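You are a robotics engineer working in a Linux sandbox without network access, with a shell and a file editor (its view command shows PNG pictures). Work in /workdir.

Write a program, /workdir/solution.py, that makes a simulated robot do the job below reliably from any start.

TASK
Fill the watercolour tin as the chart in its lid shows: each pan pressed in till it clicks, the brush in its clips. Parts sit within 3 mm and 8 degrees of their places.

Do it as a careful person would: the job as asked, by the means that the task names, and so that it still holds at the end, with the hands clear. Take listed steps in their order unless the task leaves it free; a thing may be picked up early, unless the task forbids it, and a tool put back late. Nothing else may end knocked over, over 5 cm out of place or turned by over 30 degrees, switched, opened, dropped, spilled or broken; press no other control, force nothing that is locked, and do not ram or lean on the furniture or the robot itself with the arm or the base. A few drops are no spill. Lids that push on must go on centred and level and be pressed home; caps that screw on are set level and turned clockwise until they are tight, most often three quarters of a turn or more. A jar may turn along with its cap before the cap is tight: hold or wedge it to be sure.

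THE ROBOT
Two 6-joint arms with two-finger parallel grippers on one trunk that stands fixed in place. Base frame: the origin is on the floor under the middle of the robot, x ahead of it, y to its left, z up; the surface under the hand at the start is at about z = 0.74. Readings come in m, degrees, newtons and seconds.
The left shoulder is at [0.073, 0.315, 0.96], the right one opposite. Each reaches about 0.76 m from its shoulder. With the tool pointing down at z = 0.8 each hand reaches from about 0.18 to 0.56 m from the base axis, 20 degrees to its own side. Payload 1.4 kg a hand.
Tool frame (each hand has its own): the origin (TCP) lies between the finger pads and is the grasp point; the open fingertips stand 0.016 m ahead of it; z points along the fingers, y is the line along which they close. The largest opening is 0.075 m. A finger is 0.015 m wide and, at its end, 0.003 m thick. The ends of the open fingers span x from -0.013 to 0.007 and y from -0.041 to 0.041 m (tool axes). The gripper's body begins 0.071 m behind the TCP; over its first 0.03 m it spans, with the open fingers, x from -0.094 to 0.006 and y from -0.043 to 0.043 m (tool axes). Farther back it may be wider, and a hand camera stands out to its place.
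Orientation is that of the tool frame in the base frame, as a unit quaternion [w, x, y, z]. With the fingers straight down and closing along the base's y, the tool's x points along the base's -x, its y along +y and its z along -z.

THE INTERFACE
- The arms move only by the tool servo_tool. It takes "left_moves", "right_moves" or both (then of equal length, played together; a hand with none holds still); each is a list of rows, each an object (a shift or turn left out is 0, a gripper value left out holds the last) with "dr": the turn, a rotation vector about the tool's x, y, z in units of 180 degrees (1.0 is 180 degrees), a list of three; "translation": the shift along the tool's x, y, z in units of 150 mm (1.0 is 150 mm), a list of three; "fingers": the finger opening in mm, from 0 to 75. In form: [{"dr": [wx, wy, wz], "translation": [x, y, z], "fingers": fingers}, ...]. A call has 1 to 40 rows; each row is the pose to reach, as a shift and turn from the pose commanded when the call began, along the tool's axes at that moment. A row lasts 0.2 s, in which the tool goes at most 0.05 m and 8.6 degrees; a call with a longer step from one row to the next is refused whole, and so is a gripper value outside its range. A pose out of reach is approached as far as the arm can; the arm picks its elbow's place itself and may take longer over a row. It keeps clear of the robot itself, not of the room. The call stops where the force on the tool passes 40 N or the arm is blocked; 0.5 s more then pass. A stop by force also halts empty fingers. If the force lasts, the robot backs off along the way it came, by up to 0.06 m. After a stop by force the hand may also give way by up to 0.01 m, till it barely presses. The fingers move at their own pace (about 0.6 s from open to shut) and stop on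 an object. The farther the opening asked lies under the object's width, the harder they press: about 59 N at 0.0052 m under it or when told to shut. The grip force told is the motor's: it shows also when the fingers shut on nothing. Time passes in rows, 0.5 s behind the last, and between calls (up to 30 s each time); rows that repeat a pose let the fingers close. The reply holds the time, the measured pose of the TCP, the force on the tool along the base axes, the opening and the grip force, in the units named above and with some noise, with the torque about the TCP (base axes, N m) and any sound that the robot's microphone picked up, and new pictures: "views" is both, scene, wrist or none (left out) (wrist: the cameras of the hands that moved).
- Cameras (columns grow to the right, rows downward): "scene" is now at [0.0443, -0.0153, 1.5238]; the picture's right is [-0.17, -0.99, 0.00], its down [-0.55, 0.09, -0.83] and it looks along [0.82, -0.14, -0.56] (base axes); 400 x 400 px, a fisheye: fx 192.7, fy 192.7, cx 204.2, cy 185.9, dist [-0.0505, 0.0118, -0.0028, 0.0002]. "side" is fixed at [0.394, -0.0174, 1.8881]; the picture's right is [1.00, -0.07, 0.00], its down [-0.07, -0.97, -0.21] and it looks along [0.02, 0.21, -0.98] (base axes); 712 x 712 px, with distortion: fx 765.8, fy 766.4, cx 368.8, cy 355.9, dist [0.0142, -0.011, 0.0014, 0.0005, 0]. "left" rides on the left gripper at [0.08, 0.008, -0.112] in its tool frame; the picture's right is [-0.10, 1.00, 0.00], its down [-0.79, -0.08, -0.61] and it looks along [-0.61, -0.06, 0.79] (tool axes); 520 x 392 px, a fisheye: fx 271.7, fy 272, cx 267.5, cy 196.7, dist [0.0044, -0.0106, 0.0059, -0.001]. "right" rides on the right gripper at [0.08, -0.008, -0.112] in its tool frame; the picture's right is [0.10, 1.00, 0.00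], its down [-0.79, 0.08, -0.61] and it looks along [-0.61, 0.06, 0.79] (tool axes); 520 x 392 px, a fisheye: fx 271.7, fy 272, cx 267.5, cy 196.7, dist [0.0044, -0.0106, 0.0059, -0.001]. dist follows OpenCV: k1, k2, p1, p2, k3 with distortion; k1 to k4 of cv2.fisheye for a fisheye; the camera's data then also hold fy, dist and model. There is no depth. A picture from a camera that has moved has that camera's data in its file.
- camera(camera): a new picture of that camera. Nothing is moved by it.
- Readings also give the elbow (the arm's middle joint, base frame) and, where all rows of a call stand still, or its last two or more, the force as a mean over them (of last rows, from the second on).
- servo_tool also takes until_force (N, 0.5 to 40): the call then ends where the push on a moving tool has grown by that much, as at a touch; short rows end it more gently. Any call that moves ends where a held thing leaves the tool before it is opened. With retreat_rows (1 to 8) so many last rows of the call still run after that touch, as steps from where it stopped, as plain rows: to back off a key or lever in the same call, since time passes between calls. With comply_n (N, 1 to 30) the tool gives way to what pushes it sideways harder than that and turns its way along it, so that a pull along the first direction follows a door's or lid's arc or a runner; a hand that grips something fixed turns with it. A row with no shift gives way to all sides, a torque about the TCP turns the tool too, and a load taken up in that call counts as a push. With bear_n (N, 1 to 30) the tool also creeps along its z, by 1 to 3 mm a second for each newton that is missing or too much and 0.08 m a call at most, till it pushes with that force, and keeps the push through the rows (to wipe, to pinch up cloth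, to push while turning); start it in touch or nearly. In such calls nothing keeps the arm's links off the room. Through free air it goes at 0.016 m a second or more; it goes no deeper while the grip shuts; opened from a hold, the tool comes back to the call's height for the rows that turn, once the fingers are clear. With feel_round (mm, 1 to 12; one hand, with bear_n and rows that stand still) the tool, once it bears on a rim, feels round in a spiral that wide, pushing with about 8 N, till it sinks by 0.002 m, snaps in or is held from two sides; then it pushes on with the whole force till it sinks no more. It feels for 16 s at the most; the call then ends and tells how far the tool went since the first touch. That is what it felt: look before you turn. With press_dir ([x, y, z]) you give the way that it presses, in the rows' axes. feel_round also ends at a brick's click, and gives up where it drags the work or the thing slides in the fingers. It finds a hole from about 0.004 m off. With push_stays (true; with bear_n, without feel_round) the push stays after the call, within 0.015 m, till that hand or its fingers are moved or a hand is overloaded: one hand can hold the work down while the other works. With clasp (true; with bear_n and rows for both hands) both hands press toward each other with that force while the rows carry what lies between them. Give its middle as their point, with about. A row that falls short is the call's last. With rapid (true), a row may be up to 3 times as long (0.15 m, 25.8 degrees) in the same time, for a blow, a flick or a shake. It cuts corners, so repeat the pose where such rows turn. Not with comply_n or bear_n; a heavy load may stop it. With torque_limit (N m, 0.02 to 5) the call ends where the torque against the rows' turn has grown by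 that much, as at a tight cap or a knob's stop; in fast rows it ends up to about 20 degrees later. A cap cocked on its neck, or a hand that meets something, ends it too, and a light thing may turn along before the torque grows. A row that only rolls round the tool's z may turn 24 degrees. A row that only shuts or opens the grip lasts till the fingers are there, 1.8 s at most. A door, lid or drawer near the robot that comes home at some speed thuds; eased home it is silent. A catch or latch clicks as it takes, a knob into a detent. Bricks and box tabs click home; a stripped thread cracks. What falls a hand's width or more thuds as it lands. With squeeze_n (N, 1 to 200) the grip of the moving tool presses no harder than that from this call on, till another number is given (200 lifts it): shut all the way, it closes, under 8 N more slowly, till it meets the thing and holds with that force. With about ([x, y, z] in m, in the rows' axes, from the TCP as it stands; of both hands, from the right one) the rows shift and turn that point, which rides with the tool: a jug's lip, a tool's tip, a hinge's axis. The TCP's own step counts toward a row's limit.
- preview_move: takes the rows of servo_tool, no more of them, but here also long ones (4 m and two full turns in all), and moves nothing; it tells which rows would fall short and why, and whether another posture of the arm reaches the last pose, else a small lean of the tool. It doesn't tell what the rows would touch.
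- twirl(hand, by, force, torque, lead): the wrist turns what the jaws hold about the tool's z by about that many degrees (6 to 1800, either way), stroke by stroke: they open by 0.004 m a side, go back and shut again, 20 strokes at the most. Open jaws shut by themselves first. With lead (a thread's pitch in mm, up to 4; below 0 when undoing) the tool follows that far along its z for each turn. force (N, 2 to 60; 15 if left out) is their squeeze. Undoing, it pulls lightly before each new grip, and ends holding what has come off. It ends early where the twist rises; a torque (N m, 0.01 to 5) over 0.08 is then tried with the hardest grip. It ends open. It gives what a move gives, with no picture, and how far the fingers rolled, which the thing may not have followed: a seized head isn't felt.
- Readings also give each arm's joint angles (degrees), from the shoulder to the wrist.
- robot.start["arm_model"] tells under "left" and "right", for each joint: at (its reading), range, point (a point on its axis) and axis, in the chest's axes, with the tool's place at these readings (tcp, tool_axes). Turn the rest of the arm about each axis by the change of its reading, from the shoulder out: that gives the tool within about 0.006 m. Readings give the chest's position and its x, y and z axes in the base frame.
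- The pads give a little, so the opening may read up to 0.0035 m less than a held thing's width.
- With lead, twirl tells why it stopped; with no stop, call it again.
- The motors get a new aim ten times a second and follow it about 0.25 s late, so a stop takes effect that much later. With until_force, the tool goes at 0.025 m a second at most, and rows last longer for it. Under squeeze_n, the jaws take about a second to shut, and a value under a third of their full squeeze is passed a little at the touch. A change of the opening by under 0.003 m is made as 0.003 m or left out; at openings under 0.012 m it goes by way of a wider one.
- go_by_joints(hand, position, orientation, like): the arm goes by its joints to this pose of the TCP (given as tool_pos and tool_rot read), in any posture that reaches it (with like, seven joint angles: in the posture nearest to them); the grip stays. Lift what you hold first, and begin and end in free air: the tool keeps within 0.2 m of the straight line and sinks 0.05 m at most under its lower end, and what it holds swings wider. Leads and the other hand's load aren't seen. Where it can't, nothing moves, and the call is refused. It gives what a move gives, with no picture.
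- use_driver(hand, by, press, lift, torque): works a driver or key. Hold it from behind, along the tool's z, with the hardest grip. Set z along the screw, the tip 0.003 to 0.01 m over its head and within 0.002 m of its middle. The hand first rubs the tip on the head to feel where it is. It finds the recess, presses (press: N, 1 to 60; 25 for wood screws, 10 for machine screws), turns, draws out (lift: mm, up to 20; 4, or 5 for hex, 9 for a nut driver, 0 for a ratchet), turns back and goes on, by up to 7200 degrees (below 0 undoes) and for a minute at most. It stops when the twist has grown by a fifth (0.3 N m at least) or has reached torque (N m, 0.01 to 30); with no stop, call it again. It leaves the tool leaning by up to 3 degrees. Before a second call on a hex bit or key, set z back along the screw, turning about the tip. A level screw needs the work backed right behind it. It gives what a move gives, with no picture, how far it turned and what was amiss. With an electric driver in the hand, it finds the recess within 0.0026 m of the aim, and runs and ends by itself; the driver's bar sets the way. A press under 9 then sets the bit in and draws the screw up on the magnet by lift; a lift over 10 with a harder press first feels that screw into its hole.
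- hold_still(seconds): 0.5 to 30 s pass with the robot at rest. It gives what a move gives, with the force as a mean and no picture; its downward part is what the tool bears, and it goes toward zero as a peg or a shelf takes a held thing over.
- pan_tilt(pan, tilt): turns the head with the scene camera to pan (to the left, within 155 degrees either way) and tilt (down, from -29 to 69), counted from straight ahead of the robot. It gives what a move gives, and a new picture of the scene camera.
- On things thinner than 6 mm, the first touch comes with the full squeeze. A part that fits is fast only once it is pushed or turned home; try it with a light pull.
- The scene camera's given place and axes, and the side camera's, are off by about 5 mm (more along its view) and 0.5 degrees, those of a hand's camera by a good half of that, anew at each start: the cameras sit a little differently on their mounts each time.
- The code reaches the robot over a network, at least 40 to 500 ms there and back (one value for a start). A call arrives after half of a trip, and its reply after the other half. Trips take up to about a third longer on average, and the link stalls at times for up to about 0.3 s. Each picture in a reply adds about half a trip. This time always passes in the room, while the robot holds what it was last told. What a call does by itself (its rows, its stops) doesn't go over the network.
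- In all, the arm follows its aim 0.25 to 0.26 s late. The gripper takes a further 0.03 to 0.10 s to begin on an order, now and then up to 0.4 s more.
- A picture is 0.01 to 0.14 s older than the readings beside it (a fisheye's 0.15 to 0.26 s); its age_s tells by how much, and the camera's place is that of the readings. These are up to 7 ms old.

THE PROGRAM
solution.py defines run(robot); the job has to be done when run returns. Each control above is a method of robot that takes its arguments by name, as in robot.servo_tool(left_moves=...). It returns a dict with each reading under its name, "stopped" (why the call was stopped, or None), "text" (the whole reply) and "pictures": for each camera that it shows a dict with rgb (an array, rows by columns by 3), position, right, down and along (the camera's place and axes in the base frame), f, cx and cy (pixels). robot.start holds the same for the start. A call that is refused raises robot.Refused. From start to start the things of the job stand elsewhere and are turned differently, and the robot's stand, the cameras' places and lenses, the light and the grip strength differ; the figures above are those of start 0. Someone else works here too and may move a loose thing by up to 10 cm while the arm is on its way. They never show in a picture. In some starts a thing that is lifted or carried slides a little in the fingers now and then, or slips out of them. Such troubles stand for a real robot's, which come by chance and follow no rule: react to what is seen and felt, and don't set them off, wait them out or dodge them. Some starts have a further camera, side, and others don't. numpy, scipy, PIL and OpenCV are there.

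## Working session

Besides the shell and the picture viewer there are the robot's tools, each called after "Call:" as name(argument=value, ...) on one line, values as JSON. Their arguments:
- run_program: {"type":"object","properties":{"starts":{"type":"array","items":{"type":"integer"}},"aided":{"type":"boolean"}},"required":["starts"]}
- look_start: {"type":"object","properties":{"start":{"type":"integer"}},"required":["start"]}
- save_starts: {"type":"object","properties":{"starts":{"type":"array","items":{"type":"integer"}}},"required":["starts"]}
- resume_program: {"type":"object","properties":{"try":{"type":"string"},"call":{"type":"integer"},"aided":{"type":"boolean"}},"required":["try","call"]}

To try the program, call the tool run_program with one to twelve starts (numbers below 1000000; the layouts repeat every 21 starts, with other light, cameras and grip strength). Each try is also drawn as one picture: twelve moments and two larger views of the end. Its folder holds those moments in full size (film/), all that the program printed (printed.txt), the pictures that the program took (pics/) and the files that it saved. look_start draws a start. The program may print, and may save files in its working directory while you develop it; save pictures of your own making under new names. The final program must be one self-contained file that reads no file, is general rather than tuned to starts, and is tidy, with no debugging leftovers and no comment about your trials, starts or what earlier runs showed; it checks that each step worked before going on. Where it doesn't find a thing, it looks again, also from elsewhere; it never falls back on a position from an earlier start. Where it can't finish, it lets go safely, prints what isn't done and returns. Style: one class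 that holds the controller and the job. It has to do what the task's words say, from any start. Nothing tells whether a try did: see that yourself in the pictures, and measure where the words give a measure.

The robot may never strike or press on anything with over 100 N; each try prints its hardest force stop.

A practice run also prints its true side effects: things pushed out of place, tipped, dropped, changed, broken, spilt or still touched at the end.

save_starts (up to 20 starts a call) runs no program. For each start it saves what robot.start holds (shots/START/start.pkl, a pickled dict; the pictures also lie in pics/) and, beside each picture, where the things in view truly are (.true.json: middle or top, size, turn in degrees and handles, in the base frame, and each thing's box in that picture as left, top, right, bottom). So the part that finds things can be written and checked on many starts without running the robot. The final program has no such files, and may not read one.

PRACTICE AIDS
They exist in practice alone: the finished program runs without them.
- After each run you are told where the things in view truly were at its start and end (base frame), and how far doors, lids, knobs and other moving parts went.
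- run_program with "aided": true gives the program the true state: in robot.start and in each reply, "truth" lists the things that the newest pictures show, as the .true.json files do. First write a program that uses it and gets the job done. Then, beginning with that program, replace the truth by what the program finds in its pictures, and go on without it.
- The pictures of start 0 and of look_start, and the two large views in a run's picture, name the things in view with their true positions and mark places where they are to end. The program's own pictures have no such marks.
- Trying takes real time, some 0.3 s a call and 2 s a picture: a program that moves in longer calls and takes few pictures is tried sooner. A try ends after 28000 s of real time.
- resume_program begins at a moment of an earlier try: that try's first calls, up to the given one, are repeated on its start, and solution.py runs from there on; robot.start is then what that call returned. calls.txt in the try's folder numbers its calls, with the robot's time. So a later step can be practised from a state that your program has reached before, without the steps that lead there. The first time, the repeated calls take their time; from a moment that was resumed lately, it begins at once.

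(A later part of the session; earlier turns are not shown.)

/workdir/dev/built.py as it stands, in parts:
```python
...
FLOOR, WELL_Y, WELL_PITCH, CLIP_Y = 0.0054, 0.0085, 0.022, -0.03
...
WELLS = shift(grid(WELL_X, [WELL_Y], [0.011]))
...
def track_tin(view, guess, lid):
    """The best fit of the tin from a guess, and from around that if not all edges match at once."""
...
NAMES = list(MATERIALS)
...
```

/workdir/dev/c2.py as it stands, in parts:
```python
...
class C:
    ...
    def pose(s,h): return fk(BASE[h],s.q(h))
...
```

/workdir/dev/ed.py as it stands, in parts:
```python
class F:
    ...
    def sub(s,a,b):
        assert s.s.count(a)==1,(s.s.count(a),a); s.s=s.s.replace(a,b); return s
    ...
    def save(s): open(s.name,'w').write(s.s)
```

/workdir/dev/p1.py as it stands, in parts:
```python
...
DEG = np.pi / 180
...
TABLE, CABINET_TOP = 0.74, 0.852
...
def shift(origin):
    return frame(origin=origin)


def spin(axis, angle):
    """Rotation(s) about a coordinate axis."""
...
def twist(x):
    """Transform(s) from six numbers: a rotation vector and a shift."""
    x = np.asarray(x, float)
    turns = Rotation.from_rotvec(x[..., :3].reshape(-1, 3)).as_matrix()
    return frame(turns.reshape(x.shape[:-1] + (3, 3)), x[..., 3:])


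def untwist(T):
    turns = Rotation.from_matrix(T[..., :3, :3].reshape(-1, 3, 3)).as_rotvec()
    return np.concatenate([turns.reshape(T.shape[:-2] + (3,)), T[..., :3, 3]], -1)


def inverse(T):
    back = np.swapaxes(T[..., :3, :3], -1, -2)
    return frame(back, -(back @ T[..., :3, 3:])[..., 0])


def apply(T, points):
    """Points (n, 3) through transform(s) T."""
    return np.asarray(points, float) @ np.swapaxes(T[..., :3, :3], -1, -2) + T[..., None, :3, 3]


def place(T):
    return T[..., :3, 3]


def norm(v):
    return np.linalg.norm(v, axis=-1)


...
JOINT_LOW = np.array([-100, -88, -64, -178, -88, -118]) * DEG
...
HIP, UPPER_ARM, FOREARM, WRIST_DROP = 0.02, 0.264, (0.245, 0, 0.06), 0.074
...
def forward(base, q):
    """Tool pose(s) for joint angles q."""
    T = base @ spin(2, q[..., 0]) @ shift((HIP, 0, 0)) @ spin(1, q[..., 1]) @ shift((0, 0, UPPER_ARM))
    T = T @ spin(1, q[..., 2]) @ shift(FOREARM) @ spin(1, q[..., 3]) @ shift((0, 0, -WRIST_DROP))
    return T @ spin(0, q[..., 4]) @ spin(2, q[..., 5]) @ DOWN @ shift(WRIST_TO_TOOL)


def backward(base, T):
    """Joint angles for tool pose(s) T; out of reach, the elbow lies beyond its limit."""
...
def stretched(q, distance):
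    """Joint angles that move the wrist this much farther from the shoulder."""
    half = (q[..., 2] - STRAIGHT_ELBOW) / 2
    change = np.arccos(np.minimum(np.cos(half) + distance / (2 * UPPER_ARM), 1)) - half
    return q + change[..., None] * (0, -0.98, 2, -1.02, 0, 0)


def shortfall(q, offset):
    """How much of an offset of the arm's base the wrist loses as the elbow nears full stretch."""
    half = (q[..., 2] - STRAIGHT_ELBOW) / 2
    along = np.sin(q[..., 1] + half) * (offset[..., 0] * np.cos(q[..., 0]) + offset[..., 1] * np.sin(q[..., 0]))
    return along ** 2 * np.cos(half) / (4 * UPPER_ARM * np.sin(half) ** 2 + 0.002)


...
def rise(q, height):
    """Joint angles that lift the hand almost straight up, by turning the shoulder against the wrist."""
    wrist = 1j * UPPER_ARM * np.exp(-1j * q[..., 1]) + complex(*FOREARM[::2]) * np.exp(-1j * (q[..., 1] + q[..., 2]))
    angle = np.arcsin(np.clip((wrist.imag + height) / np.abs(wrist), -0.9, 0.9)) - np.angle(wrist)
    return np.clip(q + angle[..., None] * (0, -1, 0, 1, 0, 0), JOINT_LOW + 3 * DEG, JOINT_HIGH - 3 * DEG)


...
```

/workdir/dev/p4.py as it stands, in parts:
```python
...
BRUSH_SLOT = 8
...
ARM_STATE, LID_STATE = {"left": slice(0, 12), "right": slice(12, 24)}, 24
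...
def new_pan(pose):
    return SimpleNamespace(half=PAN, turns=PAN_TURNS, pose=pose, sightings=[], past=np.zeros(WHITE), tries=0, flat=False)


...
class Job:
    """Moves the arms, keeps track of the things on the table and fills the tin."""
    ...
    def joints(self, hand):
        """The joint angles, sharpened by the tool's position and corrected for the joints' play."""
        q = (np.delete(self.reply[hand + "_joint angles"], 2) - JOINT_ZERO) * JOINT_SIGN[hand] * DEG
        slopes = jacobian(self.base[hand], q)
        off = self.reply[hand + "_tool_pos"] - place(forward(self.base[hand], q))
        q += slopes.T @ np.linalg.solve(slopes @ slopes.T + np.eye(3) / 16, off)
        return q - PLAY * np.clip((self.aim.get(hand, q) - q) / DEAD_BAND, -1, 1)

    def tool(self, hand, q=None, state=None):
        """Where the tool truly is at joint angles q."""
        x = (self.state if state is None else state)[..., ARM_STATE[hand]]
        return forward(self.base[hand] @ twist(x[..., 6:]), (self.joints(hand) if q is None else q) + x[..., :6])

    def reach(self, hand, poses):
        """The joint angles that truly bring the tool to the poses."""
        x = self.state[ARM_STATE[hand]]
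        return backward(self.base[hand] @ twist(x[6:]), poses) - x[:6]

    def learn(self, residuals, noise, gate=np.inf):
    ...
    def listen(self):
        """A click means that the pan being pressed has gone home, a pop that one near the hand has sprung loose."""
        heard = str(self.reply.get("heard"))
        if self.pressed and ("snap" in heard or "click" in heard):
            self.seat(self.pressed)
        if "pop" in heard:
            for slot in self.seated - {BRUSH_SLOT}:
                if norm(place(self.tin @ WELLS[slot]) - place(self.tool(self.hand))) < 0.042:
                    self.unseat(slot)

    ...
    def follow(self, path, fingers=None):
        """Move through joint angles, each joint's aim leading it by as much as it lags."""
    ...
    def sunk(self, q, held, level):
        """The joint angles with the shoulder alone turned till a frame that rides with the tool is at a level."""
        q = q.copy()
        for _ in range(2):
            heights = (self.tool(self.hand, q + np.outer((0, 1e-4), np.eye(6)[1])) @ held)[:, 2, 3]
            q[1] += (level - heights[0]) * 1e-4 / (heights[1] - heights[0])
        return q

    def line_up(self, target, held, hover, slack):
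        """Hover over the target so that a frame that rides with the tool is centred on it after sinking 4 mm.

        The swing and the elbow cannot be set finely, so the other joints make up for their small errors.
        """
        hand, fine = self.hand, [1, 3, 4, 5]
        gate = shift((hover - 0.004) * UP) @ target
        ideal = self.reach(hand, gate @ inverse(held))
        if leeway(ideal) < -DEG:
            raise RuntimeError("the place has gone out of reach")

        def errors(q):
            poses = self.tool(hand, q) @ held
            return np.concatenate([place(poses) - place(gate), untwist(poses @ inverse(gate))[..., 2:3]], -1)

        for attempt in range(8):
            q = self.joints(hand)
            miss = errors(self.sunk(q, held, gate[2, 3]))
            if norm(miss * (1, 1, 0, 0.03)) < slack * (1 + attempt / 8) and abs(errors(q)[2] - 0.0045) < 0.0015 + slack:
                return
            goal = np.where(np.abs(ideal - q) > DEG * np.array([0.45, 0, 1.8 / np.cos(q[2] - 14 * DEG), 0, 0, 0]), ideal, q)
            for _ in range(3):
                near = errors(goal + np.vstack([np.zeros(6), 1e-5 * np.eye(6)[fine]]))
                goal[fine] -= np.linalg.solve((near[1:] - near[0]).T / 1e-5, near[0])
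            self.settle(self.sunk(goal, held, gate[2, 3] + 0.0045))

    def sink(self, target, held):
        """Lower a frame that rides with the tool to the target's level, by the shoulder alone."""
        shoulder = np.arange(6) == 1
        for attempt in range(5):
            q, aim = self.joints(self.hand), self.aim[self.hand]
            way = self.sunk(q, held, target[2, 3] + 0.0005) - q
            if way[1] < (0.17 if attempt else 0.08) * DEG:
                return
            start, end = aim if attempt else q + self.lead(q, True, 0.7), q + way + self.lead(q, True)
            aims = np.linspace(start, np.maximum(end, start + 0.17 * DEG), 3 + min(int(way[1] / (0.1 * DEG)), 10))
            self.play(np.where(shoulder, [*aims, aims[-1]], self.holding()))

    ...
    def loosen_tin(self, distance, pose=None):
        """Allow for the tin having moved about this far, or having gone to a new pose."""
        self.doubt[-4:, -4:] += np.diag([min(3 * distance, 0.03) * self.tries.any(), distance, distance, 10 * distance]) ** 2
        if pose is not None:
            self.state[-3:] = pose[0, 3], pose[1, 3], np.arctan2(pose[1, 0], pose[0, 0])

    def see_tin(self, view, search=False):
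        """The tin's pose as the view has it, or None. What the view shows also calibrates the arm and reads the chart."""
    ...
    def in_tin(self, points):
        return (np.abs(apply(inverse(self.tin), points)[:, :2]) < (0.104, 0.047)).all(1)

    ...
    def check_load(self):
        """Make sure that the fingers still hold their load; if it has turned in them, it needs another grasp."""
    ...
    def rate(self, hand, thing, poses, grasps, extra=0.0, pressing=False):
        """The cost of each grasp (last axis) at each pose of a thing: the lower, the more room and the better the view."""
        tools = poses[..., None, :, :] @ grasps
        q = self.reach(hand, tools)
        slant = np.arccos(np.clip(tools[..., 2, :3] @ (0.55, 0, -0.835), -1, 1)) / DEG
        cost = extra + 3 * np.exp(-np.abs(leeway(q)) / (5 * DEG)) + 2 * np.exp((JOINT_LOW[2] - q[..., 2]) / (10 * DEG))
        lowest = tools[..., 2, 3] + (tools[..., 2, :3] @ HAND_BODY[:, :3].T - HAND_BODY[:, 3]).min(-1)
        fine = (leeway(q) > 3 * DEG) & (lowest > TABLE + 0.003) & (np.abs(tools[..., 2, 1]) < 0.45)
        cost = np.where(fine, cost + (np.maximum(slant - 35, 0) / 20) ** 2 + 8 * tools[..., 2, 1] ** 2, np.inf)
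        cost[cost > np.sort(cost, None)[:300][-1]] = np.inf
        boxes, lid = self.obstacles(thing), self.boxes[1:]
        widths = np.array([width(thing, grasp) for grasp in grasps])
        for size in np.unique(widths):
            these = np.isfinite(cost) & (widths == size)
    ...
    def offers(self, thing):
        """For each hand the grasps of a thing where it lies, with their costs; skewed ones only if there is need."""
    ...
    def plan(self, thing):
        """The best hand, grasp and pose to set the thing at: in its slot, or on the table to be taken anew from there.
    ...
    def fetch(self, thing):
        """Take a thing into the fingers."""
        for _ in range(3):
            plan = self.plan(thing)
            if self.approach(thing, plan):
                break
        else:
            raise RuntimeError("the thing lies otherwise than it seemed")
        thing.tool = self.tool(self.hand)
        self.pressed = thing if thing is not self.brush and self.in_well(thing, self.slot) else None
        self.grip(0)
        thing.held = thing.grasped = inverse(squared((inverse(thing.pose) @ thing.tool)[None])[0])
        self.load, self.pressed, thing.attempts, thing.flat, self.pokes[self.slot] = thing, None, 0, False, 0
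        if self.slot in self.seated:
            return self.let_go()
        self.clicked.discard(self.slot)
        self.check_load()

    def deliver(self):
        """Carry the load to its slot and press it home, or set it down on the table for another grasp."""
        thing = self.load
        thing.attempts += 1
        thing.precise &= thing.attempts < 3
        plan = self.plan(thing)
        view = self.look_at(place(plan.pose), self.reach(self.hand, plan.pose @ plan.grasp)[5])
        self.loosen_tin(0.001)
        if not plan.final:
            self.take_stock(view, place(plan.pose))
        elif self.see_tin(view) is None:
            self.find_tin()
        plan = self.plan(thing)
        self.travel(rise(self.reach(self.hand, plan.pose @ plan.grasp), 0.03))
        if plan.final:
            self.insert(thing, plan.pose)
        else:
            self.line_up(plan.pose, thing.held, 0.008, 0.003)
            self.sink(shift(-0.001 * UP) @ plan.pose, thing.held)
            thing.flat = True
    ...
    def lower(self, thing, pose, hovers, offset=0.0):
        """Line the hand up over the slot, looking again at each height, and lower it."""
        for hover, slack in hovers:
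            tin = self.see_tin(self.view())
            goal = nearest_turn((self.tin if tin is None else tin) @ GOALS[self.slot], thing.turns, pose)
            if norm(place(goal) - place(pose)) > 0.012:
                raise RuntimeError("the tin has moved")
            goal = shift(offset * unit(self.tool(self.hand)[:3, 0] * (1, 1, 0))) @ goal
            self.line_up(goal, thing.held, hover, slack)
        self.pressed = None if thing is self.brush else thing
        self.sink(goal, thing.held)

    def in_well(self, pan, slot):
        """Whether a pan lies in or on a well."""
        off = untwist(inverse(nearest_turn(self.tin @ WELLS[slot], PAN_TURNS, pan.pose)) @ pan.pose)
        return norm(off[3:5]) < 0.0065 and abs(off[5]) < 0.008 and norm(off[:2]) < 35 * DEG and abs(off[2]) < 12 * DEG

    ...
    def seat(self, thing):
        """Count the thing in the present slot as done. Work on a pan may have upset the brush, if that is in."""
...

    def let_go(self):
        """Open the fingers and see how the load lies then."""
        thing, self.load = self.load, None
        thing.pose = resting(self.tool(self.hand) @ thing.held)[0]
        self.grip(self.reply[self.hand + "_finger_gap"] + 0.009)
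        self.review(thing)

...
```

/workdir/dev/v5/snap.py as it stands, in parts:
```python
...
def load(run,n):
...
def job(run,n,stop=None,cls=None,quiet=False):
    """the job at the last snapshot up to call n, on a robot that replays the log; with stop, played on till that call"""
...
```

```bash
cd /workdir/dev; python - <<'E'
from ed import F
F('p1.py').sub("(4 * UPPER_ARM * np.sin(half) ** 2 + 0.002)","(3.5 * UPPER_ARM * np.sin(half) ** 2 + 0.002)").save()
f=F('p4.py')
f.sub('''        return forward(self.base[hand] @ twist(x[..., 6:]), (self.joints(hand) if q is None else q) + x[..., :6])
''','''        q = (self.joints(hand) if q is None else q) + x[..., :6]
        return forward(self.base[hand] @ twist(x[..., 6:]), stretched(q, -shortfall(q, x[..., 9:])))
''')
f.sub('''        return backward(self.base[hand] @ twist(x[6:]), poses) - x[:6]
''','''        q = plain = backward(self.base[hand] @ twist(x[6:]), poses)
        for _ in range(4):
            q = stretched(plain, shortfall(q, x[9:]))
        return q - x[:6]
''')
f.sub('''        if self.pressed and ("snap" in heard or "click" in heard):
            self.seat(self.pressed)
''','''        if self.pressed and ("snap" in heard or "click" in heard):
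            self.explain_pop()
            self.seat(self.pressed)
''')
f.sub('''        for attempt in range(8):
            q = self.joints(hand)
            miss = errors(self.sunk(q, held, gate[2, 3]))
''','''        for attempt in range(8):
            if self.slot in self.seated:
                return
            q = self.joints(hand)
            miss = errors(self.sunk(q, held, gate[2, 3]))
''')
f.sub('''            if way[1] < (0.17 if attempt else 0.08) * DEG:
''','''            if way[1] < (0.17 if attempt else 0.08) * DEG or self.slot in self.seated:
''')
f.sub('''        if self.slot in self.seated:
            return self.let_go()
        self.clicked.discard(self.slot)
        self.check_load()
''','''        if self.slot in self.seated:
            return self.let_go()
        self.check_load()
        if not (self.in_tin(place(thing.pose)[None])[0] and self.lifts_tin()):
            return self.explain_pop()
        if thing is not self.brush and norm(place(thing.pose) - place(self.tin @ WELLS[self.slot])) < WELL_PITCH / 2:
            self.seat(thing)
        self.let_go()

    def lifts_tin(self):
        """Pull lightly at the load. If it is fast and the tin comes along, set both down again."""
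        q, tool = self.joints(self.hand), self.tool(self.hand)
        self.follow(list(rise(q, np.linspace(0.003, 0.015, 5))))
        view, well = self.view(), shift(apply(inverse(self.tin), [place(tool)])[0])
        lift = untwist(inverse(self.tin) @ self.tool(self.hand) @ inverse(tool) @ self.tin)
        tip = well @ spin(1, -lift[5] * np.sign(well[0, 3]) / (0.103 + abs(well[0, 3]))) @ inverse(well)
        guesses = [self.tin, self.tin @ twist(lift), self.tin @ twist(lift) @ tip]
        fit = max((track_tin(view, guess, self.state[LID_STATE]) for guess in guesses), key=lambda fit: fit.score)
        if not fit.good or (fit.pose @ well)[2, 3] < (tool[2, 3] + self.tool(self.hand)[2, 3]) / 2:
            return False
        self.sink(tool, np.eye(4))
        self.loosen_tin(0.003)
        return True
''')
f.sub('''        for hover, slack in hovers:
            tin = self.see_tin(self.view())
''','''        self.pressed = None if thing is self.brush else thing
        for hover, slack in hovers:
            tin = self.see_tin(self.view())
''')
f.sub('''        self.pressed = None if thing is self.brush else thing
        self.sink(goal, thing.held)
''','''        self.sink(goal, thing.held)
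''')
f.sub('''    def let_go(self):''','''    def explain_pop(self):
        """The pan of the present slot has proved loose. If it had clicked before, the pop was not its neighbours'."""
        if self.slot in self.clicked - self.seated - {BRUSH_SLOT}:
            self.clicked.remove(self.slot)
            for slot in self.clicked - self.seated - {BRUSH_SLOT}:
                self.seated.add(slot)
                self.pans = [pan for pan in self.pans if not self.in_well(pan, slot)]

    def let_go(self):''')
f.sub("+ 2 * np.exp((JOINT_LOW[2] - q[..., 2]) / (10 * DEG))","+ 3 * np.exp((JOINT_LOW[2] - q[..., 2]) / (10 * DEG))")
f.save()
E
cat > g8.py <<'E'
import snap,dbg,p4,sys
from p4 import *
j=snap.job('032_start20',400,quiet=True); print(j.edge,j.state[-3:],j.seated,[(NAMES[p.colour.argmin()],place(p.pose).round(3)) for p in j.pans])
j.load=None; j.slot=[s for s in range(8) if s not in j.seated][0]
q=np.array([[0.3,1.2,-.9,-.7,.2,.3],[0.3,.5,.2,-.7,.2,.3]]); j.state[9]=.014; print((j.reach('left',j.tool('left',q))-q)/DEG); j.state[9]=0.005
for at in [(.314,.019),(.30,.0),(.28,.1),(.36,0),(.36,.2),(.42,.2)]:
    out=[]
    for yaw in range(7,180,30):
        pan=new_pan(shift((*at,TABLE+.006))@spin(2,yaw*DEG)@spin(1,np.pi)); pan.colour=np.zeros(10)
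        try: p=Job.plan(j,pan); out.append('%s%.0f/%.1f'%(p.hand[0],p.cost,p.pose[2,2]))
        except RuntimeError: out.append('none(%.0f)'%min(o[2].min() for o in j.offers(pan)))
    print(at,out,flush=True)
E
time OPENBLAS_NUM_THREADS=1 python g8.py
```

```text
0.6900000000000002 [ 0.5 -0.1 -2.2] {0, 1, 2, 3, 6} [('pink', array([ 0.6, -0.2,  0.8])), ('green', array([0.6, 0.2, 0.8])), ('turquoise', array([0.6, 0.1, 0.8])), ('black', array([0.5, 0.1, 0.8])), ('blue', array([0.4, 0. , 0.7]))]
[[-0. -0.  0. -0.  0.  0.]
 [ 0. -0.  0. -0.  0.  0.]]
(0.314, 0.019) ['none(0)', 'none(0)', 'none(0)', 'none(0)', 'none(0)', 'none(0)']
(0.3, 0.0) ['none(0)', 'none(0)', 'none(0)', 'none(0)', 'none(0)', 'none(0)']
(0.28, 0.1) ['none(0)', 'none(0)', 'none(0)', 'none(0)', 'none(0)', 'none(0)']
(0.36, 0) ['none(1)', 'none(3)', 'none(0)', 'none(0)', 'none(0)', 'none(1)']
(0.36, 0.2) ['none(0)', 'none(0)', 'none(0)', 'none(0)', 'none(0)', 'none(0)']
(0.42, 0.2) ['none(0)', 'none(0)', 'none(0)', 'none(0)', 'none(0)', 'none(0)']
real	0m27.104s
user	0m26.144s
sys	0m0.924s
```

```bash
cd /workdir; ls dev; wc -l dev/p*.py; ls runs | tail -20; cat dev/build.sh; cat dev/wrapper.py
```

```text
__pycache__
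a1.py
a2.py
a3.pkl
a3.py
a4.py
a5.py
a6.py
a7.py
an1.py
an2.pkl
an2.py
an3.py
an4.py
an5.py
an6.py
an7.py
an8.pkl
an8.py
ba1.py
ba2.pkl
ba2.py
ba3.pkl
ba3.py
ba4.pkl
ba4.py
build.sh
built.py
c2.py
cam.py
cand_a.pkl
chk.py
cl.py
col1.pkl
col1.py
col2.py
collect.py
cols.pkl
d1.py
d2.py
d3.py
d4.py
d5.py
d6.py
d7.py
data.py
dbg.py
e1.py
e11.py
e12.py
e13.py
e14.py
e2.py
e3.py
e4.py
e5.py
e6.py
e7.py
e8.py
e9.py
ed.py
ef.py
end.py
exp1.py
exp2.py
f1.py
f2.py
f3.py
f4.py
f5.py
fake.py
fb1.py
fing.py
g1.pkl
g1.py
g2.py
g3.py
g4.py
g5.pkl
g5.py
g6.py
g7.py
g8.py
h.py
he1.py
he2.py
head.txt
inhand.pkl
k2.py
kin.py
lag1.pkl
lag1.py
lag2.py
lag3.py
lg.sh
log009.pkl
log014.pkl
m1.png
m2.png
mont.py
mount.py
mounts.pkl
offs.pkl
ov.py
ov2.py
p1.py
p2.py
p3.py
p3_v2.py
p4.py
p4_old.py
p4_v2.py
p4_v3.py
pb2.pkl
pb2.py
pb3.py
pba.py
pf.py
pm.py
reach.py
rec.py
rect.py
rl.py
s1.py
s2.py
s3.py
s4.pkl
s4.py
s5.py
show.py
snap.py
summ.py
t.png
t1.py
t10.py
t11.py
t12.py
t13.py
t14.py
t15.py
t16.py
t17.py
t18.py
t2.py
t3.py
t4.py
t4_012.pkl
t4_345.pkl
t5.py
t6.py
t7.py
t7.sh
t8.py
t9.py
tile.py
tr.py
v1.py
v2.py
v3.py
v4
v5
v6
wrapper.py
x1.py
x2.py
x3.py
   207 dev/p1.py
   251 dev/p2.py
   455 dev/p3.py
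   395 dev/p3_v2.py
  1003 dev/p4.py
   622 dev/p4_old.py
   715 dev/p4_v2.py
   806 dev/p4_v3.py
    45 dev/pb2.py
    30 dev/pb3.py
    32 dev/pba.py
    34 dev/pf.py
    10 dev/pm.py
  4605 total
034_start64
034_start65
034_start66
034_start67
034_start70
034_start76
035_start100
035_start101
035_start102
035_start103
035_start104
035_start105
035_start106
035_start107
035_start108
035_start109
035_start110
035_start111
036_start109
037_start109
#!/bin/bash
# build.sh OUT : concatenate the parts
cd /workdir/dev
python - "$1" <<'P'
import sys,re
parts=[open(f'p{i}.py').read() for i in (1,2,3,4)]
out=parts[0].rstrip('\n')+'\n'
for p in parts[1:]:
    out+='\n\n'+re.sub(r'^from p\d import \*\n+','',p).rstrip('\n')+'\n'
open(sys.argv[1],'w').write(open('head.txt').read()+out)
P
import sys,os; sys.path.insert(0,'/workdir/dev'); os.environ['OPENBLAS_NUM_THREADS']='1'
import dbg
def run(robot): dbg.run(robot)
```

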